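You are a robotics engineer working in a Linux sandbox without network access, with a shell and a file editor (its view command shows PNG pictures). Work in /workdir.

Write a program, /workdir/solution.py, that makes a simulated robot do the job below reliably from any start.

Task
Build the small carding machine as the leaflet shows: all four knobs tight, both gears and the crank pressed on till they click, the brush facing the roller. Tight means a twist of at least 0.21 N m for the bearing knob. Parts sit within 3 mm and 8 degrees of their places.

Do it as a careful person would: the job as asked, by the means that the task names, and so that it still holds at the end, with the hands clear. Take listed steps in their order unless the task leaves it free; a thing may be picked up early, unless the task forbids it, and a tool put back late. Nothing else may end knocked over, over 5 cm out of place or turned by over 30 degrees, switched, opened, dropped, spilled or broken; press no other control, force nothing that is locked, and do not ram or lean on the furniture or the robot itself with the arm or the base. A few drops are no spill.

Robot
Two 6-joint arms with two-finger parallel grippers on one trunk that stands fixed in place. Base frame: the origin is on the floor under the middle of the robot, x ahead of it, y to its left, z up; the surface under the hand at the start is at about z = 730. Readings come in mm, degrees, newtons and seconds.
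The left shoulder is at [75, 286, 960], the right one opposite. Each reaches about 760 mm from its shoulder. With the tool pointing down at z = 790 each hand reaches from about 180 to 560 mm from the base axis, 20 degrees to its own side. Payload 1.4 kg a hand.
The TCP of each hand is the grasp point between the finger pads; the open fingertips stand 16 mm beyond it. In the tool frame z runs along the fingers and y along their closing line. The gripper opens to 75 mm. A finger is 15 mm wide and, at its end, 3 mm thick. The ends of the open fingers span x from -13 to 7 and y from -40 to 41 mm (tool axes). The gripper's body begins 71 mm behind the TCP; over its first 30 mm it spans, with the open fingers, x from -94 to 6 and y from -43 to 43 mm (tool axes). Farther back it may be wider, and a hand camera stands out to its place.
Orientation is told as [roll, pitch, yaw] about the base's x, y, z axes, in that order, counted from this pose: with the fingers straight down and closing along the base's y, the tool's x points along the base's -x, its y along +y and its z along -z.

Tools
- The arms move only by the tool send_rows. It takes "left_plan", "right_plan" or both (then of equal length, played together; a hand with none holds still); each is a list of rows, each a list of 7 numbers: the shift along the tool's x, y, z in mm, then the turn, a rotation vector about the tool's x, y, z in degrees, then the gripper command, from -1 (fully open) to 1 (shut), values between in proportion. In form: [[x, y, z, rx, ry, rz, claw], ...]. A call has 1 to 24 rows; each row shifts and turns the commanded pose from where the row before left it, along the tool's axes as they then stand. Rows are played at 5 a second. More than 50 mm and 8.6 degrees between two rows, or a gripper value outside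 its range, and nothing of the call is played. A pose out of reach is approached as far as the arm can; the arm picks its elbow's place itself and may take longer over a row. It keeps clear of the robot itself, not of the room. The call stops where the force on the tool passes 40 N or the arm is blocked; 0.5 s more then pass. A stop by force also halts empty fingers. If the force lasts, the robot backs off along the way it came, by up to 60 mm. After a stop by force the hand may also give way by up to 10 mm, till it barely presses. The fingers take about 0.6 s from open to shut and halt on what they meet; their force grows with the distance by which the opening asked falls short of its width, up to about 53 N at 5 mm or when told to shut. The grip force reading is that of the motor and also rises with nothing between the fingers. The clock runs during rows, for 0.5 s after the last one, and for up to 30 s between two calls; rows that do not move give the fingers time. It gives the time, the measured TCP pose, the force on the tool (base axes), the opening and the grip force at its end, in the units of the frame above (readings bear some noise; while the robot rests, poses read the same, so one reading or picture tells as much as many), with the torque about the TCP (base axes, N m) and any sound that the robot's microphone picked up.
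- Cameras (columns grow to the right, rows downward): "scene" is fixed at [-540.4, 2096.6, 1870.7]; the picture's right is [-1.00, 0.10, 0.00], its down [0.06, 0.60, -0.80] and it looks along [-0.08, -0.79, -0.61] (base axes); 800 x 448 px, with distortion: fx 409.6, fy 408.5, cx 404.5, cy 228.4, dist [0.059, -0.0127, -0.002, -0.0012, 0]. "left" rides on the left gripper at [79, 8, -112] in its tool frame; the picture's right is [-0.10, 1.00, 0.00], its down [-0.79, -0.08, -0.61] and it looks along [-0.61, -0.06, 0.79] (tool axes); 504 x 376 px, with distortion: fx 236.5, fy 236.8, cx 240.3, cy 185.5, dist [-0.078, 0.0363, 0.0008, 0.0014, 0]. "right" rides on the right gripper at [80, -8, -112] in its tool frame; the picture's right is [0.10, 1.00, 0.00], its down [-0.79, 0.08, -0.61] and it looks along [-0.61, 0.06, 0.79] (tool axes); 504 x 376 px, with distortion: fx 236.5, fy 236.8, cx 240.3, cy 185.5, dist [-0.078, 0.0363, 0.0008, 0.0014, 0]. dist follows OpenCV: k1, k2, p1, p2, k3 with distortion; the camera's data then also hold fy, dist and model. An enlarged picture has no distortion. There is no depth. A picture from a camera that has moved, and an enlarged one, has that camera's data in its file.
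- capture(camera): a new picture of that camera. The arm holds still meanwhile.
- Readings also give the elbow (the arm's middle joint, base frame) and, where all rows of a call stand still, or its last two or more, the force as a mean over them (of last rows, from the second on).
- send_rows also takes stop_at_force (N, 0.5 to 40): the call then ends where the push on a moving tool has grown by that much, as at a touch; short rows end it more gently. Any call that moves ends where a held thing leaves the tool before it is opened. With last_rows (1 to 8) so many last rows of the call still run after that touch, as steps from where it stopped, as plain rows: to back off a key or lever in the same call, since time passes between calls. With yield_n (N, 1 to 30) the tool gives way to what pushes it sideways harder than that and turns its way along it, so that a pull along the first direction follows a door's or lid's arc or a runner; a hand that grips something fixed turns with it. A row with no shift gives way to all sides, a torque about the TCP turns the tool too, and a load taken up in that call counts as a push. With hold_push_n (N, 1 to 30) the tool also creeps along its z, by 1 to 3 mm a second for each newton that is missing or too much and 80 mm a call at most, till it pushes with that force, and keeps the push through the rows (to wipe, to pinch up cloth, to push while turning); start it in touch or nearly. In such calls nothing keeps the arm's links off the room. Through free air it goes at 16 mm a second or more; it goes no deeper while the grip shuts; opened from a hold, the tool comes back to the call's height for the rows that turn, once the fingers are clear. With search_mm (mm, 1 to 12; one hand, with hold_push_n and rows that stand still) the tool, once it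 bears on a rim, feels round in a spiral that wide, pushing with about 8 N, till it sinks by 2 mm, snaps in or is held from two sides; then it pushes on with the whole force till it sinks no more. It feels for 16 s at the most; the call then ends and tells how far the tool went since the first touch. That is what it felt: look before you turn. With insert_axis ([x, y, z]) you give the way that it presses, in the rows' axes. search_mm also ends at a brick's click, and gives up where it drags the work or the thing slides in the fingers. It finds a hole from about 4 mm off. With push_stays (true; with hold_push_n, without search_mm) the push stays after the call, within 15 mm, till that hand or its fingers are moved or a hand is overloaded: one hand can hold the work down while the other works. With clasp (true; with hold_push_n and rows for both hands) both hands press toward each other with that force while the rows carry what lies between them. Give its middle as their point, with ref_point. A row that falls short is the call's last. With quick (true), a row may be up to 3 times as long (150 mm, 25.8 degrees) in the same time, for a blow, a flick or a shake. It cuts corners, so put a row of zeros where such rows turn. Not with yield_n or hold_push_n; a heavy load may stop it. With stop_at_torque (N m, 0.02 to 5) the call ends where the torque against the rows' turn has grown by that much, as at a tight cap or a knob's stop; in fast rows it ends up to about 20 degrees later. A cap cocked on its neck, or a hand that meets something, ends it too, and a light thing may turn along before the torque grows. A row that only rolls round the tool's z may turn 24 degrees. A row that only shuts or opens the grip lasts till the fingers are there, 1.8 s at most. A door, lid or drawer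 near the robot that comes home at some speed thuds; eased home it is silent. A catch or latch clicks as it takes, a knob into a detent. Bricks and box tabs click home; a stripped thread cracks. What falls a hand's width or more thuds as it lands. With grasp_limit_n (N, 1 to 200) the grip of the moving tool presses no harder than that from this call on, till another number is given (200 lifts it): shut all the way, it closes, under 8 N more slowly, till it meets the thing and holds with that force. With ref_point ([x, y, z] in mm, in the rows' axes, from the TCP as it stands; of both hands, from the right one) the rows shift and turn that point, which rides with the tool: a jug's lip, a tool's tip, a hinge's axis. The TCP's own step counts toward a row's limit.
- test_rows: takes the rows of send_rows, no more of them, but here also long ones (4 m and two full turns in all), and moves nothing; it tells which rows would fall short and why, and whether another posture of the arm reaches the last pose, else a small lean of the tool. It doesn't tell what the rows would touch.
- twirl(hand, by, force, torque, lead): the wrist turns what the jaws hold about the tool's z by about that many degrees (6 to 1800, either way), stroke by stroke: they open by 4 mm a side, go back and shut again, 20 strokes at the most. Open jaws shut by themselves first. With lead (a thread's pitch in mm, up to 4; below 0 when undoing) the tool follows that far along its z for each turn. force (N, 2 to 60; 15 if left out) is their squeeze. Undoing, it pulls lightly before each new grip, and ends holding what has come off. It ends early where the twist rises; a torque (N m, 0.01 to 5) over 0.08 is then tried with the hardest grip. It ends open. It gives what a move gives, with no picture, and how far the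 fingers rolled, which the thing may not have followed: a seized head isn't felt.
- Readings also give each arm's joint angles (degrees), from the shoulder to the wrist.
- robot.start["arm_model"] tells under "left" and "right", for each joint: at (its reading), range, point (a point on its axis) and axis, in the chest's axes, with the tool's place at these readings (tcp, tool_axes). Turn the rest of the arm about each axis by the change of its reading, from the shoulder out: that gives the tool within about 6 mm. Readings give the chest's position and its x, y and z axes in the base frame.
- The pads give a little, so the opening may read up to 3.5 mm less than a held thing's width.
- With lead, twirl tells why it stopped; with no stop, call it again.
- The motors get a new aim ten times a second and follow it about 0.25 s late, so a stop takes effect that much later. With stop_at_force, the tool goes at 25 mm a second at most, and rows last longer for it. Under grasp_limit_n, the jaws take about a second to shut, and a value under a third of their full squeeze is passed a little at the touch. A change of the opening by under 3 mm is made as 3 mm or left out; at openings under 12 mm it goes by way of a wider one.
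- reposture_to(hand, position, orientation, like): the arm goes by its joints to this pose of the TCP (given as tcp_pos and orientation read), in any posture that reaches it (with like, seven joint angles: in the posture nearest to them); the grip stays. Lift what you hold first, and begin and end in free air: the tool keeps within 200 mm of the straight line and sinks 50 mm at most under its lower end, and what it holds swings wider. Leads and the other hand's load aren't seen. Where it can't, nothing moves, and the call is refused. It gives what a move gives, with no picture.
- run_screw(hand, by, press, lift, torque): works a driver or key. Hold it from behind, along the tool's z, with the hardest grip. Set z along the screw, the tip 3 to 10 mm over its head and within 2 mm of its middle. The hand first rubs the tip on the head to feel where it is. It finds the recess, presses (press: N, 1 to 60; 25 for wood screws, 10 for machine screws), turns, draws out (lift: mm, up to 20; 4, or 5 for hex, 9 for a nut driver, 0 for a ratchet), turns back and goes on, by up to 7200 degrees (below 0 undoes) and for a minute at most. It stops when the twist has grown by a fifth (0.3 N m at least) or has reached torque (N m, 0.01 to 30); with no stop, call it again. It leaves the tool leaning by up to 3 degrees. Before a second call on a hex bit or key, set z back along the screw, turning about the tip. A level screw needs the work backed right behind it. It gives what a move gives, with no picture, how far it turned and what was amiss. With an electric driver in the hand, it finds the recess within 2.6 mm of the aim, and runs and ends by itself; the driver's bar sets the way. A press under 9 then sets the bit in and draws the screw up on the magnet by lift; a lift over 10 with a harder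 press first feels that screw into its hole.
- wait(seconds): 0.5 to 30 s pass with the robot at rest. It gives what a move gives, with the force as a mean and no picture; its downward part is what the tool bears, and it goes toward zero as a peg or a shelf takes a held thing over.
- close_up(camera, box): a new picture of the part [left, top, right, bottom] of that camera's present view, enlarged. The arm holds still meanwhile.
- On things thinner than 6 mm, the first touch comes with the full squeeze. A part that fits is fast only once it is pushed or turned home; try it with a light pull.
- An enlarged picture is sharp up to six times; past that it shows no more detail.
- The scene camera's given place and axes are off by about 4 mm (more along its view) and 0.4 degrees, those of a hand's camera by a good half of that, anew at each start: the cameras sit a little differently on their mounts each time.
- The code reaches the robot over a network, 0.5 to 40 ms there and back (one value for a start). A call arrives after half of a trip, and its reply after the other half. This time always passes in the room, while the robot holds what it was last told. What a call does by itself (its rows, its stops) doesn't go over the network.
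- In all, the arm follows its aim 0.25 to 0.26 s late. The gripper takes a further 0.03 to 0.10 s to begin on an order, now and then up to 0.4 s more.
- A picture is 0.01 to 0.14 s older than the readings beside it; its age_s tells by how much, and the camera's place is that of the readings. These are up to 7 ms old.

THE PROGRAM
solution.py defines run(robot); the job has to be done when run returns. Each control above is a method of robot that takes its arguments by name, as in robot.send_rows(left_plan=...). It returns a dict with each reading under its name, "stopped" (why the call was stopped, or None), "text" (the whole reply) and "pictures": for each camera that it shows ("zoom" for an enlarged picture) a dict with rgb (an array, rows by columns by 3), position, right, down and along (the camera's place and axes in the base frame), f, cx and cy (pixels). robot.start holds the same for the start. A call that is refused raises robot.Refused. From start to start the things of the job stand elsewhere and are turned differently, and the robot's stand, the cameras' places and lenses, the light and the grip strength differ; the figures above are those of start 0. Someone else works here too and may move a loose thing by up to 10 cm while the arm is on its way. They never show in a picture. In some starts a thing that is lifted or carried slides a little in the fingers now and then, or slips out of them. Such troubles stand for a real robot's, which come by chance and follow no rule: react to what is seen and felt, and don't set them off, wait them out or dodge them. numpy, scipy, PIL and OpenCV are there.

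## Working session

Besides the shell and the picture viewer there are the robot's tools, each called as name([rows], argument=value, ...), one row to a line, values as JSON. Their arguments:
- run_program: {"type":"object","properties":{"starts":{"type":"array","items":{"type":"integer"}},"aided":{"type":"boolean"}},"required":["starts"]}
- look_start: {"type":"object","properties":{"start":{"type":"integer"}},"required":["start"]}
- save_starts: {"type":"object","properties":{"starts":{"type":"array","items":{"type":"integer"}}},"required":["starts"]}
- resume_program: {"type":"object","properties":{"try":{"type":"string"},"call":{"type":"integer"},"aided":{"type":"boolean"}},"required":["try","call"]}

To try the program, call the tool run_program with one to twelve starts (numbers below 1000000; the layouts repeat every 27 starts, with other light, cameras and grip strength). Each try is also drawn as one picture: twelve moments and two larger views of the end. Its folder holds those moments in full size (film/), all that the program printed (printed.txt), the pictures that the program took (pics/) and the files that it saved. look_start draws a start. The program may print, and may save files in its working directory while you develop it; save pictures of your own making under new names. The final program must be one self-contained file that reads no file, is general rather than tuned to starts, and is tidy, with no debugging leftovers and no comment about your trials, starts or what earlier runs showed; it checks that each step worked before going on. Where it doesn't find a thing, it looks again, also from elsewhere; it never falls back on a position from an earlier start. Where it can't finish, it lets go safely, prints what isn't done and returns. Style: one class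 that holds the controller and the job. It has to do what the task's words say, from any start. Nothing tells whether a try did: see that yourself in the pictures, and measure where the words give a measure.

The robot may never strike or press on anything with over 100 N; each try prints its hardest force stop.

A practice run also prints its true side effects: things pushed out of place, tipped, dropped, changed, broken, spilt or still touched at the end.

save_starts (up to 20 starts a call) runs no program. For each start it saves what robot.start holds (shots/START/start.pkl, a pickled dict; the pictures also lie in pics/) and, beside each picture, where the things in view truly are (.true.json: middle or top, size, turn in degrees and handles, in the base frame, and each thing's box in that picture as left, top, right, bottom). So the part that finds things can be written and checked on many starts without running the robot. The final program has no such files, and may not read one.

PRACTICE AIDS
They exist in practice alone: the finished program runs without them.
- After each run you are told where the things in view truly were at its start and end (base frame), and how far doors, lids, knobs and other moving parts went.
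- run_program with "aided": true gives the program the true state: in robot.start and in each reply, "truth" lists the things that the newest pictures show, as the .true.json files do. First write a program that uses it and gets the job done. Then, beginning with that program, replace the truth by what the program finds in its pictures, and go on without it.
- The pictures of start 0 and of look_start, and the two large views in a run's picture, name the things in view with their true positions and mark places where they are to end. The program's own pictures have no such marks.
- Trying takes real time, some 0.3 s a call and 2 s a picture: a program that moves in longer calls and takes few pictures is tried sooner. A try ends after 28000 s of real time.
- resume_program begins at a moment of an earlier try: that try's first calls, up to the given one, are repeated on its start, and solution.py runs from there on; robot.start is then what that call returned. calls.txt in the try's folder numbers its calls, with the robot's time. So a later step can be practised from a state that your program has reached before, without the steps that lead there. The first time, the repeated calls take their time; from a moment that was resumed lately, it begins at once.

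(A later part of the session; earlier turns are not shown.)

```bash
cd /workdir/dev && cat src/g_motion.py src/h_planning.py
```

```text
    # ------------------------------------------------------------ keeping clear

    def arm_shape(self, hand, q, opening=None):
        """Centres (..., n, 3) and radii of spheres that fill a hand and its arm."""
        local = hand_centres(self.opening(hand) if opening is None else opening)
        links, radii = arm_spheres(hand, q)
        centres = np.concatenate([carry(self.tool_at(hand, q), local), carry(self.base_error(hand), links)], -2)
        return centres, np.r_[HAND_SPHERES[:, 3], radii]

    def gaps(self, centres, radii, without=(), beyond=30.0):
        """The least distance from each set of spheres (m, n, 3) to the things on the bench."""
        points, radii = centres.reshape(-1, 3), np.broadcast_to(radii, centres.shape[:-1]).ravel()
        gap = np.full(len(points), beyond)
        for thing in self.things:
            if thing.lost or any(thing is t for t in without):
                continue
            model = thing.model
            local = carry(inverse(self.where(thing)), points)
            near = (np.abs(local - model.centre) - model.extent).max(1) < radii + beyond
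            for size in (radii <= 13, radii > 13):
                chosen = np.flatnonzero(near & size)
                if len(chosen):
                    found = distance(model, local[chosen], beyond + radii[chosen].max()) - radii[chosen]
                    gap[chosen] = np.minimum(gap[chosen], found)
        return gap.reshape(centres.shape[:-1]).min(-1)

    def arms_gap(self, centres, radii, other_centres, other_radii):
        """The least distance from each set of spheres (m, n, 3) to one other set."""
        gap = np.full(len(centres), np.inf)
        for centre, radius in zip(other_centres, other_radii):
            gap = np.minimum(gap, (length(centres - centre) - radii).min(-1) - radius)
        return gap

    def own_gap(self, hand, q, opening):
        """The room between a hand and the robot itself, both as it truly stands and as the robot reads it."""
        both = np.array([q, self.as_read(hand, q)])
        links, radii = arm_spheres(hand, both)
        bulk = HAND_SPHERES[:, 3] > 9
        centres = np.concatenate([carry(forward(hand, both)[0], hand_centres(opening)[..., bulk, :]), links[..., :1, :]], -2)
        sizes = np.r_[HAND_SPHERES[bulk, 3], radii[0]]
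        trunk = distance(TRUNK, centres.reshape(-1, 3)).reshape(centres.shape[:-1]) - sizes
        upper_arm = length(centres[0, :, -21:-1, None] - links[0, :, None, -3:]) - sizes[-21:-1, None] - radii[-3:]
        return np.minimum(trunk.min((0, 2)), upper_arm.min((1, 2)))

    def clearance(self, hand, q, opening=None, without=(), with_load=False, mind_other=False, beyond=30.0):
        """The room left round an arm at each of the joint angles q (m, 6)."""
        load, opening = self.arms[hand].load, self.opening(hand) if opening is None else opening
        centres, radii = self.arm_shape(hand, q, opening)
        gap = self.own_gap(hand, q, opening)
        if load and with_load:
            cloud = carry(self.tool_at(hand, q) @ load.local, load.model.cloud)
            gap = np.minimum(gap, distance(TRUNK, cloud.reshape(-1, 3)).reshape(len(q), -1).min(1))
            centres, radii = np.concatenate([centres, cloud], 1), np.pad(radii, (0, cloud.shape[1]))
        skipped = [*without, load] + ([] if mind_other else [self.arms[OTHER[hand]].load])
        gap = np.minimum(gap, self.gaps(centres, radii, skipped, beyond))
        if mind_other:
            other = self.arm_shape(OTHER[hand], self.joints(OTHER[hand]))
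            near = (length(other[0][:, None] - centres.reshape(-1, 3)[::7]).min(1) < 170) & (other[1] > 4)
            gap = np.minimum(gap, self.arms_gap(centres, radii, other[0][near], other[1][near]) - 10)
        return gap

    def lead_out(self, hand, q):
        """The nearest joint angles, a straight move up or back from q, that leave arm and load good room."""
        T, steps = self.tool_at(hand, q), np.arange(0, 130, 8.0)
        ways = unit(np.array([Z, -T[:3, 2], Z - T[:3, 2], -X, Z - X]))
        lines, room = self.joints_for(hand, shifted(T, steps[:, None] * ways[:, None]))
        gap = self.clearance(hand, lines.reshape(-1, 6), with_load=True, mind_other=True, beyond=25).reshape(room.shape)
        narrowest = np.minimum.accumulate(np.where((room > 2) | (steps == 0), gap, -np.inf), 1)
        merit = np.where(narrowest > min(gap[0, 0] - 0.7, 9), np.minimum(gap, 24) - 0.04 * steps, -np.inf)
        return lines.reshape(-1, 6)[merit.argmax()]

    def route(self, hand, start, goal, margin):
        """Joint angles to pass on the way to goal, such that arm and load keep a margin; None if there are none."""
        ends = forward(hand, [start, goal])[0]
        end_gaps = self.clearance(hand, np.array([start, goal]), with_load=True, mind_other=True)
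        stops = [start, goal, self.rest_joints(hand)]
        for T, rise, back in itertools.product(ends, (35, 80, 140, 210), (0, 0.6)):
            inward = unit((SHOULDER * [1, SIDE[hand], 1] - T[:3, 3]) * [1, 1, 0])
            q, room = backward(hand, shifted(T, rise * (Z + back * inward)))
            stops += [q] if room > 2 else []
        for T, back in itertools.product(ends, (40, 90)):
            q, room = backward(hand, T @ pose(-back * Z))
            stops += [q] if room > 2 else []
        for share in self.random.uniform(size=20):
            q = start + share * (goal - start) + self.random.normal(size=6) * 18 - [0, 20, 0, 0, 0, 0]
            stops += [q] if backward(hand, forward(hand, q)[0])[1] > 10 and q[2] > 25 else []
        stops = np.array(stops)
        roomy = self.clearance(hand, stops, with_load=True, mind_other=True) > margin
        vias = [k for k in range(2, len(stops)) if roomy[k]]
        cost = length((stops[:, None] - stops) * [1.5, 1.5, 1.2, 0.8, 0.8, 0.5]) + 8
        ways = [(0, *via, 1) for count in (0, 1, 2) for via in itertools.permutations(vias, count)]
        ways += [(0, a, 2, b, 1) for a, b in itertools.permutations(vias[1:], 2) if roomy[2]]
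        ways.sort(key=lambda way: cost[way[:-1], way[1:]].sum())
        free = {}

        def passable(a, b):
            if (a, b) not in free:
                q = np.linspace(stops[a], stops[b], int(cost[a, b] / 2.5) + 2)
                tools = forward(hand, q)[0]
                need = np.full(len(q), margin)
                for end, gap in zip(ends, end_gaps):
                    need = np.minimum(need, gap - 1 + 0.15 * length(tools[:, :3, 3] - end[:3, 3]))
                free[a, b] = (self.clearance(hand, q, with_load=True, mind_other=True, beyond=margin + 1) > need).all()
            return free[a, b]

        for way in ways:
            legs = list(zip(way, way[1:]))
            if len(free) < 150 and all(free.get(leg, True) for leg in legs) and all(passable(*leg) for leg in legs):
                return stops[list(way)]
        return None

    @staticmethod
    def rest_joints(hand):
        return backward(hand, pose([270, SIDE[hand] * 320, 1010], spin(1, -15) @ DOWN))[0]

    # ------------------------------------------------------------ moving

    def as_read(self, hand, q):
        """The joint readings at which the arm truly stands at q."""
        return q - self.joint_error(hand, q - self.joint_error(hand, q))

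    def play(self, hand, aims, opening=None, **options):
        """Set the fingers, then command a run of poses. Gives False where the robot ended it early."""
        arm = self.arms[hand]
        if opening is not None:
            arm.claw, aims = float(np.clip(1 - 2 * opening / FULL_OPENING, -1, 1)), [arm.aim, *aims]
        for first in range(0, len(aims), 24):
            chunk = np.asarray(aims[first:first + 24])
            steps = inverse(np.concatenate([[arm.aim], chunk[:-1]])) @ chunk
            rows = np.c_[steps[:, :3, 3], Rotation.from_matrix(steps[:, :3, :3]).as_rotvec(degrees=True),
                         np.full(len(steps), arm.claw)]
            try:
                self.take_reading(self.robot.send_rows(**{hand + '_plan': rows.round(4).tolist()}, **options))
            except self.robot.Refused as refusal:
                raise Trouble(f'a move of the {hand} arm was refused: {refusal}') from refusal
            arm.aim = chunk[-1]
            if self.reading['stopped'] or 'out of reach' in self.reading['text']:
                arm.aim = self.read_pose(hand)
                return False
        return True

    def follow(self, hand, stops, pace):
        """Go through true joint angles in straight joint moves, easing in and out."""
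        self.arms[hand].sag = np.zeros(6)
        stops = [backward(hand, self.arms[hand].aim)[0]] + [self.as_read(hand, q) for q in stops]
        q = np.concatenate([np.linspace(a, b, 40, endpoint=False) for a, b in zip(stops, stops[1:])] + [stops[-1:]])
        tools = forward(hand, q)[0]
        steps = difference(tools[:-1], tools[1:])
        effort = np.maximum.reduce([length(steps[:, :3]) / 36, length(steps[:, 3:]) / 7.5,
                                    np.abs(np.diff(q, axis=0)).max(1) / 8]) / pace
        done = np.r_[0, np.cumsum(effort + 1e-9)]
        speeds = np.ones(int(done[-1]) + 3)
        speeds[[0, -2, -1]] = 0.5, 0.5, 0.2
        marks = np.cumsum(speeds) / speeds.sum() * done[-1]
        return self.play(hand, forward(hand, np.array([np.interp(marks, done, joint) for joint in q.T]).T)[0])

    def travel(self, hand, goal):
        """Like go_to, but the other arm makes room if it has to."""
        alone, together = (self.clearance(hand, goal[None], with_load=True, mind_other=minded)[0] for minded in (False, True))
        if together < min(alone, 25) and not self.arms[OTHER[hand]].load:
            self.rest(OTHER[hand])
        try:
            self.go_to(hand, goal)
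        except Trouble:
            if self.reading['stopped'] or self.arms[OTHER[hand]].load:
                raise
            self.rest(OTHER[hand])
            self.go_to(hand, goal)

    def go_to(self, hand, goal):
        """Go to true joint angles by a clear way, with a straight run where start or end is tight."""
        start = self.joints(hand)
        ends = self.lead_out(hand, start), self.lead_out(hand, goal)
        for margin, pace in ((22, 1), (11, 0.4)):
            stops = self.route(hand, *ends, margin)
            if stops is not None:
                break
        else:
            raise Trouble(f'there is no clear way for the {hand} arm')
        arrived = np.abs(stops[0] - start).max() < 0.3 or self.glide(hand, self.tool_at(hand, stops[0]), 14)
        arrived = arrived and self.follow(hand, stops[1:], pace)
        arrived = arrived and (np.abs(stops[-1] - goal).max() < 0.3 or self.glide(hand, self.tool_at(hand, goal), 10))
        if not arrived:
            raise Trouble(f'the {hand} arm was stopped on its way')

    def rest(self, hand):
        if np.abs(self.joints(hand) - self.rest_joints(hand)).max() > 4:
            self.go_to(hand, self.rest_joints(hand))

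    def trace(self, hand, tools, efforts=0.0, **options):
        """Lead the tool through true poses that lie close together; efforts are added to the joints' aims."""
        q = self.as_read(hand, self.joints_for(hand, tools)[0]) + self.arms[hand].sag + efforts
        return self.play(hand, forward(hand, q)[0], **options)

    def effort(self, hand, force, point, q=None):
        """By how much the soft joints must be aimed beyond where they stand to exert a force at a point."""
        _, points, axes = forward(hand, self.joints(hand) if q is None else q)
        return (np.cross(point - points, force) * axes).sum(1) / 1000 * (1 / STIFFNESS + USUAL_FLEX)

    def aimed(self, hand):
        """The true pose that the tool would have if nothing held it back."""
        q = backward(hand, self.arms[hand].aim)[0] - self.arms[hand].sag
        return self.tool_at(hand, q + self.joint_error(hand, q))

    def glide(self, hand, goal, step=8.0, **options):
        """Move the tool along a straight line."""
        start = self.aimed(hand)
        change = difference(start, goal)
        count = int(max(length(change[:3]), 2 * length(change[3:])) / step) + 1
        return self.trace(hand, nudged(start, np.outer(np.arange(1, count + 1) / count, change)), **options)

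    def ease(self, hand, goal):
        """Take the aim straight through the joints to a pose near the tool, which lets any push fade."""
        start = backward(hand, self.arms[hand].aim)[0]
        end = self.as_read(hand, self.joints_for(hand, goal)[0]) + self.arms[hand].sag
        count = int(np.abs(end - start).max() / 2) + 2
        self.play(hand, forward(hand, np.linspace(start, end, count + 1)[1:])[0])

    def settle(self, hand, goal, spots, tolerance, way=Z, lead=()):
        """Correct the aim till spots that ride on the tool stand within tolerance; along way counts less.

        With lead, the tool first creeps in from those distances along way, so that no joint has to turn back.
        """
        for short in [*lead] + [0] * (7 - len(lead) // 2):
            aim = shifted(goal, short * way)
            if length(difference(self.aimed(hand), aim)) > 0.2 and not self.glide(hand, aim):
                raise Trouble(f'the {hand} hand was stopped')
            here = self.where(hand)
            miss = carry(here, spots) - carry(aim, spots)
            excused = (0.75 if lead else 0.6) * np.outer(miss @ way, way)
            if not short and length(miss - excused).max() < tolerance:
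                return
            wanted, reached = self.joints_for(hand, np.array([shifted(aim, excused.mean(0) * bool(lead)), here]))[0]
            self.arms[hand].sag = np.clip(self.arms[hand].sag + 0.75 * (wanted - reached), -4, 4)

    def fingers(self, hand, opening):
        self.play(hand, [], opening)

    def snap(self, hand, points=None, least=90):
        """A view from a hand's camera, enlarged to just hold the given points."""
        lens = self.arms[hand].lens
        size = np.array(lens['rgb'].shape[1::-1])
        low, high = np.zeros(2), size
        if points is not None:
            seen = carry(inverse(self.camera(hand)), points)
            pixels = lens['f'] * seen[:, :2] / np.maximum(seen[:, 2:], 20) + [lens['cx'], lens['cy']]
            pixels = np.clip(pixels, 0, size)
            half = size / 2 * np.clip(((np.ptp(pixels, axis=0) + 24) / size).max(), least / size[0], 1)
            middle = np.clip((pixels.min(0) + pixels.max(0)) / 2, half, size - half)
            low, high = middle - half, middle + half
        picture = self.robot.close_up(camera=hand, box=[int(round(v)) for v in (*low, *high)])['pictures']['zoom']
        if self.bench.lost:
            self.balance(hand, picture)
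        return self.prepare_view(hand, picture)

    def viewpoints(self, hand, points, ranges, through=(), unlike=(), faces=Z):
        """Joint angles from which the hand's camera sees the points, the best first.

        The things in through hide nothing. Lines of sight like those in unlike are avoided, and so are
        those that graze a plane with the normal faces.
        """
        arm, target = self.arms[hand], points.mean(0)
        away, bearing, slant, roll = grid(ranges, np.arange(0, 360, 20), (12, 27, 42, 57, 72), (-60, -30, 0, 30, 60))
        R = spin(2, bearing) @ spin(1, -slant) @ DOWN @ spin(2, roll) @ spin(1, 17)
        sight = R @ spin(1, -17) @ Z
        q, room = self.joints_for(hand, pose(target - away[:, None] * sight - R @ arm.mount[:3, 3], R))
        cameras = self.tool_at(hand, q) @ arm.mount
        seen = carry(inverse(cameras), points)
        across, down = seen[..., 0] / seen[..., 2], seen[..., 1] / seen[..., 2]
        framed = (np.abs(across) < 1) & (down > -0.77) & (down < -0.12)
        cost = away / 250 + slant / 90 + length(q - self.joints(hand)) / 120
        cost += 5 * np.exp(-(sight @ faces / 0.35) ** 2)
        for earlier in unlike:
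            cost += 2 * np.exp(-(length(sight - earlier) / 0.5) ** 2)
        chosen = np.flatnonzero((room > 20) & (cameras[:, 0, 3] > 150))
        chosen = chosen[np.argsort((cost - 4 * framed.mean(1))[chosen])[:150]]
        if len(chosen):
            chosen = chosen[self.clearance(hand, q[chosen], with_load=True, mind_other=True) > 25][:50]
        centres, radii = self.arm_shape(OTHER[hand], self.joints(OTHER[hand]))
        for k in chosen:
            origin = cameras[k, :3, 3]
            rays = points - origin
            along = np.clip((centres - origin) @ rays.T / (rays ** 2).sum(1), 0, 1)
            free = (length(origin + along[..., None] * rays - centres[:, None]) > radii[:, None]).all(0)
            free &= self.first_hits(origin, rays, without=through)[0] > 1 - 3 / length(rays)
            cost[k] -= 5 * (framed[k] & free).mean()
        return q[chosen[np.argsort(cost[chosen])]]

    def look_at(self, hand, points, ranges, through=(), unlike=()):
        """Bring a hand's camera to a good place and take in a view of the points."""
        places = self.viewpoints(hand, points, ranges, through, unlike)
        if len(places) < 20 and not self.arms[OTHER[hand]].load:
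            self.rest(OTHER[hand])
            places = self.viewpoints(hand, points, ranges, through, unlike)
        for q in places[:6]:
            try:
                self.travel(hand, q)
            except Trouble:
                continue
            view = self.snap(hand, points)
            self.absorb([view])
            view.sight = unit(points.mean(0) - self.camera(hand)[:3, 3])
            return self.keep(view)
        raise Trouble(f'the {hand} camera has no place to look from')


    # ------------------------------------------------------------ choosing grips

    def hold_costs(self, hand, tools, widths, way, without):
        """What it costs to stand at each tool pose, to back off from it, and to draw the part out along way."""
        stages = np.stack([tools, tools @ pose(-BACK_OFF * Z), shifted(tools, way / 2), shifted(tools, way)])
        q, room = self.joints_for(hand, stages)
        room, costs = room.min(0), np.full(len(tools), np.inf)
        body = carry(tools, [[-44, 0, -110]])[:, 0]
        left = np.flatnonzero((room > 7) & (body[:, 2] > self.where(self.bench)[2, 3] + 25))
        gap = np.full(len(tools), np.inf)
        for stage in q:
            if len(left):
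                found = self.clearance(hand, stage[left], widths[left] + SPARE, without, beyond=9)
                gap[left] = np.minimum(gap[left], found)
                left = left[found > 0.5]
        if len(left):
            sight = carry(tools[left], np.linspace(self.arms[hand].mount[:3, 3], 10 * Z, 12)[:-2])
            hidden = self.gaps(sight, 0.0, without) < 2
            hidden |= distance(TRUNK, sight.reshape(-1, 3)).reshape(len(left), -1).min(1) < 15
            costs[left] = strain(room[left]) + 4 * np.exp(-gap[left] / 2.5) + 1.5 * (1 + tools[left, 2, 2]) + 6 * hidden
        return costs

    def way_out(self, thing):
        """The shift that frees a part from its seat or from what stands round it."""
        T, frame = self.where(thing), self.where(self.frame)
        for place in (place for place in self.seats if place.kind == thing.kind):
            short, aside = self.offset(thing, place)
            if short.min() < place.entry and aside.max() < 4:
                return frame[:3, :3] @ place.way * (place.entry - short.min() + HOVER)
        rises = np.arange(15, 80, 10)
        free = self.gaps(carry(shifted(T, np.outer(rises, Z)), thing.model.cloud), 0.0, [thing]) > 8
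        return rises[free.argmax()] * Z

    def target(self, place, short=0.0):
        """Where a part belongs when it is short of its seat; gears and crank go by their roller as it lies."""
        goal = shifted(place.home, short * place.way)
        if place.axle is None:
            return self.where(self.frame) @ goal
        roller = self.seats[place.axle]
        return self.where(roller.part) @ inverse(roller.home) @ goal

    def offset(self, thing, place):
        """How far the spots of a part are short of its seat, and how far to the side of it."""
        on_frame = place.home @ inverse(self.target(place)) @ self.where(thing) @ GRIPS[thing.kind].turns
        miss = carry(on_frame, place.spots) - carry(place.home, place.spots)
        miss = miss[length(miss).max(1).argmin()]
        short = miss @ place.way
        return short, length(miss - np.outer(short, place.way))

    def seat_costs(self, hand, thing, place, tools, widths):
        """What it costs to bring a part to its seat with each of the grips."""
        way = self.where(self.frame)[:3, :3] @ place.way * (place.entry - place.rest + HOVER)
        return self.hold_costs(hand, self.target(place, place.rest) @ tools, widths, way, [thing])

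    def end_costs(self, thing, place):
        """For each hand and grip, the cost at the seat of the best grip of that family."""
        grips, costs = GRIPS[thing.kind], {}
        for hand in SIDE:
            each = self.seat_costs(hand, thing, place, grips.tool, grips.width)
            costs[hand] = np.tile(each.reshape(len(grips.turns), -1).min(0), len(grips.turns))
        return costs

    def start_costs(self, thing):
        grips, way = GRIPS[thing.kind], self.way_out(thing)
        tools = self.where(thing) @ grips.tool
        droops = np.where((grips.cost >= LAST_RESORT) & (np.abs(tools[:, 2, 1]) < 0.97), np.inf, 0)
        return {hand: self.hold_costs(hand, tools, grips.width, way, [thing]) + droops for hand in SIDE}

    def meeting_poses(self, thing, count):
        """Poses in the free air between the arms at which a part might change hands."""
        places = self.random.uniform([260, -110, 890], [420, 110, 1000], (count, 3))
        return pose(places, Rotation.random(count, self.random).as_matrix()) @ pose(-thing.model.centre)

    def meeting_costs(self, hand, poses, tools):
        """Costs (pose, grip) of holding a part in the air with each of the grips."""
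        held = poses[:, None] @ tools
        room = np.minimum(self.joints_for(hand, held)[1], self.joints_for(hand, held @ pose(-BACK_OFF * Z))[1])
        crossing = SIDE[hand] * held[..., 1, 2]
        fit = (room > 15) & (held[..., 2, 2] < 0.35) & (crossing < 0.3)
        return np.where(fit, strain(np.maximum(room, 15)) + crossing + 1, np.inf)

    @staticmethod
    def hands_apart(tools, widths, other_tools, other_widths):
        """The room between two hands on one part, for each pair of grips."""
        radii = HAND_SPHERES[:, 3] + 0.06 * (14 - HAND_SPHERES[:, 2])
        others = carry(other_tools, hand_centres(other_widths + SPARE)).reshape(-1, 3)
        return np.array([((cdist(own, others) - radii[:, None]).min(0).reshape(len(other_tools), -1) - radii).min(1)
                         for own in carry(tools, hand_centres(widths + SPARE))])

    def plan(self, thing, starts, ends):
        """The cheapest run of holds (hand, tool pose on the part, width) that brings a part to its seat, if any."""
        grips, nodes = GRIPS[thing.kind], {}
        for hand in SIDE:
            noise = self.random.uniform(0, 3, len(grips.cost))
            ranks = [np.argsort(grips.cost + cost + noise)[:count]
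                     for cost, count in ((starts[hand], 45), (ends[hand], 60), (noise, 45))]
            chosen = np.unique(np.concatenate(ranks + [[(grips.cost + starts[hand] + ends[hand]).argmin()]]))
            nodes[hand] = SimpleNamespace(tool=grips.tool[chosen], width=grips.width[chosen], cost=grips.cost[chosen],
                                          start=starts[hand][chosen], end=ends[hand][chosen])
        if isinstance(thing.parent, str):
            own, width = nodes[thing.parent], self.arms[thing.parent].width
            own.tool[0], own.width[0], own.cost[0], own.start[0] = inverse(thing.local), width, 0, 0
            own.end[0] = ends['held']
        runs = {hand: [(cost, [(hand, k)]) for k, cost in enumerate(n.cost + n.start)] for hand, n in nodes.items()}
        best, links = (LAST_RESORT, []), None
        for handovers in range(3):
            done = [(cost + end, run) for hand in SIDE for (cost, run), end in zip(runs[hand], nodes[hand].end)]
            best = min([best] + done, key=lambda item: item[0])
            if best[0] < (handovers + 1) * (HANDOVER + 4) or handovers == 2:
                break
            links = links or self.links(thing, nodes)
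            totals = {hand: np.array([cost for cost, _ in runs[OTHER[hand]]])[:, None] + links[hand] for hand in SIDE}
            runs = {hand: [(totals[hand][i, k] + nodes[hand].cost[k], runs[OTHER[hand]][i][1] + [(hand, k)])
                           for k, i in enumerate(totals[hand].argmin(0))] for hand in SIDE}
        return [SimpleNamespace(hand=hand, tool=nodes[hand].tool[k], width=nodes[hand].width[k], cost=best[0])
                for hand, k in best[1]]

    def links(self, thing, nodes):
        """For each taking hand, the cost (giver's grip, taker's grip) of a handover."""
        left, right, poses = nodes['left'], nodes['right'], self.meeting_poses(thing, 1500)
        effort = np.full((len(left.tool), len(right.tool)), np.inf)
        for a, b in zip(self.meeting_costs('left', poses, left.tool), self.meeting_costs('right', poses, right.tool)):
            effort = np.minimum(effort, a[:, None] + b)
        apart = self.hands_apart(left.tool, left.width, right.tool, right.width)
        cost = np.where(apart > 2, HANDOVER + effort + 5 * np.exp(-np.abs(apart) / 4), np.inf)
        return {'right': cost, 'left': cost.T}
```

```bash
cd /workdir/dev && cat src/i_handling.py src/i_screwing.py
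```

```text
    # ------------------------------------------------------------ handling a part

    def views_of(self, thing, hands, spots=()):
        """From each camera, a view of a thing with its surroundings and enlarged ones of the spots it can see."""
        T, views = self.where(thing), []
        for hand in hands:
            views.append(self.snap(hand, carry(T, thing.model.centre + (thing.model.extent + 25) * CUBE)))
            for spot in spots:
                pixel = self.project(views[-1], carry(inverse(self.camera(hand)), [spot]))
                if length(thing.model.extent) > 40 and self.in_view(views[-1], pixel)[0]:
                    views.insert(0, self.snap(hand, spot + 20 * CUBE))
        return views

    def holds(self, hand, width):
        return max(width - 7.5, 0.35 * width) < self.opening(hand) < width + 3

    def watch(self, thing, hands, spots=()):
        """Measure anew how a held part sits in the fingers, and how it stands to what is round it."""
        if not self.holds(thing.parent, self.arms[thing.parent].width):
            raise Trouble(f'the {thing.kind} has left the fingers')
        views = self.views_of(thing, hands, spots)
        for slid in (1, 4, 8):
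            self.loosen(thing, slid * SLIP, 10 * Z)
            self.absorb(views)
            if thing.support > FOUND:
                return
            self.mistrust(thing.parent)
        raise Trouble(f'the {thing.kind} is not seen in the fingers')

    def grasp(self, thing, hold):
        """Take a part from the other hand, or take it up from where it lies."""
        hand, giver = hold.hand, thing.parent if isinstance(thing.parent, str) else None
        arm, spot, planned = self.arms[hand], [10 * Z], self.where(thing)
        self.fingers(hand, hold.width + SPARE)
        self.travel(hand, self.joints_for(hand, planned @ hold.tool @ pose(-BACK_OFF * Z))[0])
        for back in (BACK_OFF, 0):
            self.settle(hand, self.where(thing) @ hold.tool @ pose(-back * Z), spot, 1 + back / 10)
            if giver:
                self.watch(thing, SIDE)
            else:
                self.loosen(thing, [2, 2, 0.5, 1, 1, 1] if back else [0.5] * 6)
                self.absorb(self.views_of(thing, [hand]))
                if back and (thing.support < FOUND or length(difference(planned, self.where(thing))) > 12):
                    thing.checked = False
                    raise Trouble(f'the {thing.kind} is not where it was')
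        self.settle(hand, self.where(thing) @ hold.tool, spot, 1.0)
        self.fingers(hand, 0)
        if not self.holds(hand, hold.width):
            self.fingers(hand, hold.width + SPARE)
            self.back_off(hand)
            thing.checked = False
            raise Trouble(f'the grip on the {thing.kind} missed')
        way, held = self.way_out(thing), inverse(self.where(hand)) @ self.where(thing) @ hold.tool
        squared = pose(held[:3, 3] * [1, 0, 1], turning(np.degrees(np.cross(held[:3, 1], Y))) @ held[:3, :3])
        self.believe(thing, hand, squared @ inverse(hold.tool), [0.1] * 6)
        self.loosen(thing, [0.5, 0.4, 0.5, 0.8, 1, 0.8], 10 * Z)
        arm.load, arm.width, thing.left_at = thing, hold.width, None
        if giver:
            self.arms[giver].load = None
            self.fingers(giver, self.arms[giver].width + SPARE)
            self.back_off(giver)
        else:
            self.glide(hand, shifted(self.where(hand), way), 5)
        self.watch(thing, [hand])

    def back_off(self, hand):
        self.glide(hand, self.where(hand) @ pose(-BACK_OFF * Z))

    def release(self, thing, parent):
        """Open the fingers and draw the hand back; the part then rides on parent."""
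        hand = thing.parent
        self.believe(thing, parent, inverse(self.where(parent)) @ self.where(thing), [1, 1, 2, 2, 2, 1])
        self.arms[hand].load, thing.left_at = None, (parent, thing.local)
        self.fingers(hand, self.arms[hand].width + SPARE)
        self.back_off(hand)

    def free_spots(self, model, sides, keep_off):
        """Poses at which a part can lie on the board with room round it, off the frame at the poses keep_off."""
        bench, set_down, count = self.where(self.bench), self.heights(), 2500
        R = spin(2, self.random.uniform(0, 360, count)) @ sides[self.random.integers(len(sides), size=count)]
        places = carry(bench, self.random.uniform([-160, -430, 0], [160, 430, 0], (count, 3)))
        poses = set_down(model, pose(places, R) @ pose(-model.centre), np.zeros(count, int))
        poses = poses[(np.abs(carry(inverse(bench) @ poses, model.cloud)[..., :2]) < [160, 435]).all((1, 2))]
        for shift in [0 * X, *spin(2, np.arange(0, 360, 45)) @ (24 * X)]:
            poses = poses[set_down(model, shifted(poses, shift), np.ones(len(poses), int))[:, 2, 3] < poses[:, 2, 3] + 1]
        return poses[self.frame_gaps(model, poses, keep_off) > 30]

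    def frame_gaps(self, model, poses, frames):
        """How far a part at each of some poses stays from the frame at all of some other poses."""
        gaps = np.full(len(poses), np.inf)
        for T in frames:
            points = carry(inverse(T) @ poses, model.cloud[::3])
            gaps = np.minimum(gaps, distance(self.frame.model, points.reshape(-1, 3)).reshape(points.shape[:2]).min(1))
        return gaps

    def put_down(self, thing, sides=None, keep_off=()):
        """Lay a held part on a free spot in easy reach, on one of the given sides or else little turned."""
        hand = thing.parent
        if sides is None:
            sides = Rotation.create_group('O').as_matrix()
            sides = sides[np.argsort(-(sides[:, 2] @ self.where(thing)[2, :3]))[:8]]
        poses = self.free_spots(thing.model, sides, keep_off)
        tools = poses @ inverse(thing.local)
        costs = self.hold_costs(hand, tools, np.full(len(tools), self.arms[hand].width), 40 * Z, [thing])
        costs += 3 * (1 - poses[:, 2, 2]) + np.abs(poses[:, 0, 3] - 420) / 40
        costs += length(difference(tools, self.where(hand)[None])) / 150
        if not np.isfinite(costs).any():
            raise Trouble(f'there is no free spot for the {thing.kind}')
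        goal = poses[costs.argmin()]
        self.travel(hand, self.joints_for(hand, shifted(goal, 25 * Z) @ inverse(thing.local))[0])
        self.watch(thing, [hand])
        self.settle(hand, shifted(goal, 6 * Z) @ inverse(thing.local), carry(thing.local, [thing.model.centre]), 2.5)
        self.glide(hand, shifted(goal, -2 * Z) @ inverse(thing.local), 3)
        self.release(thing, self.bench)
        thing.checked = False

    def relocate(self, thing, keep_off=()):
        """Take a part up with the easiest grip and lay it down elsewhere, on the same side."""
        self.make_sure(thing)
        grips, starts, side = GRIPS[thing.kind], self.start_costs(thing), self.where(thing)[None, :3, :3]
        hand = min(SIDE, key=lambda hand: (grips.cost + starts[hand]).min())
        best = (grips.cost + starts[hand]).argmin()
        if np.isinf(starts[hand][best]):
            raise Trouble(f'the {thing.kind} is out of reach')
        self.grasp(thing, SimpleNamespace(hand=hand, tool=grips.tool[best], width=grips.width[best]))
        self.put_down(thing, side, keep_off)

    def hand_over(self, thing, hold):
        """Hold a part out where the other hand can take it with the given grip."""
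        giver, taker = thing.parent, hold.hand
        poses, own = self.meeting_poses(thing, 12000), inverse(thing.local)
        cost = (self.meeting_costs(giver, poses, own[None]) + self.meeting_costs(taker, poses, hold.tool[None]))[:, 0]
        for k in np.argsort(cost)[:min(np.isfinite(cost).sum(), 40)]:
            q = self.joints_for(giver, poses[k] @ own)[0]
            taking = self.joints_for(taker, poses[k] @ hold.tool @ pose(np.outer([0, -BACK_OFF], Z)))[0]
            centres, radii = self.arm_shape(giver, q)
            room = min(self.clearance(giver, q[None], with_load=True)[0], self.clearance(taker, taking).min(),
                       self.arms_gap(*self.arm_shape(taker, taking), centres[radii > 20], radii[radii > 20]).min() + 10)
            if room > 25:
                self.rest(taker)
                self.travel(giver, q)
                return self.grasp(thing, hold)
        raise Trouble(f'no place to pass the {thing.kind} on')

    def fetch(self, thing, place):
        """Get a part into a hand, in a grip with which it can be put on its seat."""
        grips, ends = GRIPS[thing.kind], self.end_costs(thing, place)
        if all(np.isinf(costs).all() for costs in ends.values()):
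            raise Trouble(f'the place of the {place.name} is out of reach')
        if isinstance(thing.parent, str):
            self.watch(thing, [thing.parent])
        for _ in range(6):
            hand = thing.parent
            if not isinstance(hand, str):
                self.make_sure(thing)
                holds = self.plan(thing, self.start_costs(thing), ends)
                if holds:
                    self.grasp(thing, holds[0])
                else:
                    self.relocate(thing)
                continue
            turned = grips.turns @ inverse(thing.local)
            costs = self.seat_costs(hand, thing, place, turned, np.full(len(turned), self.arms[hand].width))
            ends['held'] = costs.min()
            holds = self.plan(thing, {side: np.full(len(grips.cost), np.inf) for side in SIDE}, ends)
            if len(holds) == 1:
                thing.local = inverse(turned[costs.argmin()])
                return
            if holds:
                self.hand_over(thing, holds[1])
            else:
                self.put_down(thing)
        raise Trouble(f'there is no good grip on the {thing.kind}')

    def post_watcher(self, thing, spots, way):
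        """Bring the free hand's camera to where it sees the spots from another side. Gives the cameras to use."""
        hand = thing.parent
        points = (spots[:, None] + 9 * CUBE).reshape(-1, 3)
        sight = unit(points.mean(0) - self.camera(hand)[:3, 3])
        for q in self.viewpoints(OTHER[hand], points, (230, 300, 380, 470), [self.frame], [sight, -Z], way)[:4]:
            with contextlib.suppress(Trouble):
                self.go_to(OTHER[hand], q)
                return list(SIDE)
        return [hand]

    def engage(self, thing, place):
        """Line a held part up with its seat and feel it in by a few millimetres. Gives the cameras that see it."""
        hand, way = thing.parent, self.where(self.frame)[:3, :3] @ place.way
        bite = min(place.entry - place.rest + 2, 9)

        def tool(short):
            return self.target(place, short) @ inverse(thing.local)

        def spots():
            return carry(self.target(place, place.entry), place.spots)

        self.travel(hand, self.joints_for(hand, tool(place.entry + HOVER))[0])
        hands = self.post_watcher(thing, spots(), way)
        self.watch(thing, hands)
        if self.frame.support < 0.42 and not self.frame.checked:
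            raise Trouble('the frame is not where it was')
        for _ in range(5):
            self.settle(hand, tool(place.entry + 8), carry(thing.local, place.spots), 1.8, way)
            self.watch(thing, hands, spots())
            self.settle(hand, tool(place.entry + 1), carry(thing.local, place.spots), 0.8, way, (4.5, 2))
            bottom = tool(place.entry - bite)
            self.glide(hand, bottom, 2.5)
            for radius in (1.5, 3):
                if (self.where(hand) - bottom)[:3, 3] @ way > bite - 4.5:
                    self.stir(hand, tool(place.entry - 2), way, radius, spots().mean(0), FEEL)
                    self.glide(hand, bottom, 2.5)
            self.watch(thing, hands)
            short, aside = self.offset(thing, place)
            if short.max() < place.entry - 2.5 and aside.max() < 2.5:
                return hands
            self.glide(hand, tool(place.entry + HOVER))
        raise Trouble(f'the {thing.kind} does not go in')

    def stir(self, hand, goal, way, radius, point, force):
        """Circle about a pose in a spiral that opens and closes again, bearing lightly against way at a point."""
        across, rows = unit(np.cross(way, [0.1, 1, 0.1])), np.arange(20)[:, None]
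        angle, size = rows * 2 * np.pi / 6.5, radius * np.interp(rows, (0, 7, 15, 19), (0.4, 1, 1, 0))
        self.trace(hand, shifted(goal, size * (np.cos(angle) * across + np.sin(angle) * np.cross(way, across))),
                   np.interp(rows, (0, 2, 17, 19), (0.3, 1, 1, 0)) * self.effort(hand, -force * way, point))

    def set_on(self, thing, place):
        """Put a held part on its seat and let go."""
        hand = thing.parent
        hands = self.engage(thing, place)
        way = self.where(self.frame)[:3, :3] @ place.way
        bottom = self.target(place, place.rest - 2) @ inverse(thing.local)
        self.glide(hand, bottom, 4)
        if (self.where(hand) - bottom)[:3, 3] @ way > 5 or place.axle is not None:
            self.stir(hand, bottom, way, 1.2, carry(self.where(thing), place.spots).mean(0), 2 * FEEL)
        self.release(thing, self.frame)
        self.loosen(self.frame, BUDGE / 2)
        self.frame.checked = False
        return hands

    def review(self, thing, place, hands):
        """See whether a part that was let go stayed where the fingers left it or settled on its seat."""
        views = self.views_of(thing, hands)
        thing.lost = True
        self.absorb(views)
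        short = 0 if place.axle is None else self.offset(thing, place)[0][0]
        trials = [self.try_pose(thing, T, views, [1, 1, 1.5, 2, 2, 1]) for T in (self.where(thing), self.target(place, short))]
        best = max(trials, key=lambda trial: trial.evidence)
        self.restore(best.state)
        if best.support < FOUND:
            thing.checked = False
            raise Trouble(f'the {place.name} is not seen in its place')

    def is_on(self, thing, place):
        """Whether a part sits on its seat, or far enough on it to be screwed or pressed home."""
        short, aside = self.offset(thing, place)
        allowed = place.entry - 3 if place.rest else 1.8
        return not isinstance(thing.parent, str) and np.abs(short).max() < allowed and aside.max() < 2.5


    # ------------------------------------------------------------ screwing

    def best_stroke(self, thing, place):
        """The hand, and its tool poses on the frame, that turn a knob clockwise farthest in one go."""
        grips, frame, options = GRIPS['knob'], self.where(self.frame), []
        tools = place.home @ grips.tool.reshape(len(grips.turns), -1, 4, 4)[:, grips.cost[:len(grips.cost) // len(grips.turns)] == 0]
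        for hand in SIDE:
            q, room = self.joints_for(hand, frame @ shifted(tools, np.outer([-2, 7], Z)[:, None, None]))
            free = room.min(0) > 14
            for level in q:
                if free.any():
                    free[free] = self.clearance(hand, level[free], KNOB_OPENING, [thing], beyond=9) > 4
            ahead = np.cumprod([np.roll(free, k, 0) for k in range(16)], 0).sum(0)
            merit = ahead - tools[..., 2, 2]
            turn, grip = np.unravel_index(merit.argmax(), merit.shape)
            options.append((merit.max(), hand, tools[turn, grip], 15 * (ahead[turn, grip] - 1)))
        _, hand, first, sweep = max(options, key=lambda option: option[0])
        if sweep < 30:
            raise Trouble(f'no room to turn the {place.name}')
        turns = pose(R=spin(2, -np.linspace(0, sweep, 2 * sweep // 15 + 1)))
        return hand, place.home @ turns @ inverse(place.home) @ first, sweep

    def knob_height(self, thing, place, hand):
        """Measure how far a knob on its stud still is from its seat."""
        self.believe(thing, self.frame, shifted(place.home, self.offset(thing, place)[0] * Z), [0.2, 0.2, 1.5, 0.5, 0.5, 0.1])
        self.absorb(self.views_of(thing, [hand]))
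        if thing.support < FOUND:
            thing.checked = False
            raise Trouble(f'the {place.name} is not seen on its stud')
        return self.offset(thing, place)[0][0]

    def screw(self, thing, place):
        """Run a knob down its stud, stroke by stroke, till it takes the twist."""
        hand, stroke, sweep = self.best_stroke(thing, place)
        height = self.offset(thing, place)[0][0]

        def tools():
            return self.where(self.frame) @ shifted(stroke, (height - 2) * Z)

        self.rest(OTHER[hand])
        self.fingers(hand, KNOB_OPENING)
        self.travel(hand, self.joints_for(hand, shifted(tools()[0], 20 * Z))[0])
        for count in range(int(2 * 360 * place.rest / PITCH / sweep) + 5):
            if count % 4 == 0:
                height = self.knob_height(thing, place, hand)
            self.settle(hand, tools()[0], [8 * Z], 2.5)
            stride = 2 if height > 1.2 else 1
            if self.trace(hand, tools()[stride::stride], opening=0, stop_at_torque=TWIST, quick=stride > 1):
                height = max(height - PITCH * sweep / 360, 0)
                thing.local = shifted(place.home, height * Z)
            else:
                resisted = 'torque' in (self.reading['stopped'] or '') and self.holds(hand, 28)
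                self.fingers(hand, KNOB_OPENING)
                height = self.knob_height(thing, place, hand)
                if resisted and height < 0.8:
                    self.glide(hand, shifted(self.where(hand), 25 * Z))
                    return
            reached = length(difference(tools(), self.aimed(hand)[None])).argmin()
            self.trace(hand, tools()[:reached + 1:3][::-1], opening=KNOB_OPENING, quick=True)
        raise Trouble(f'the {place.name} does not get tight')
```

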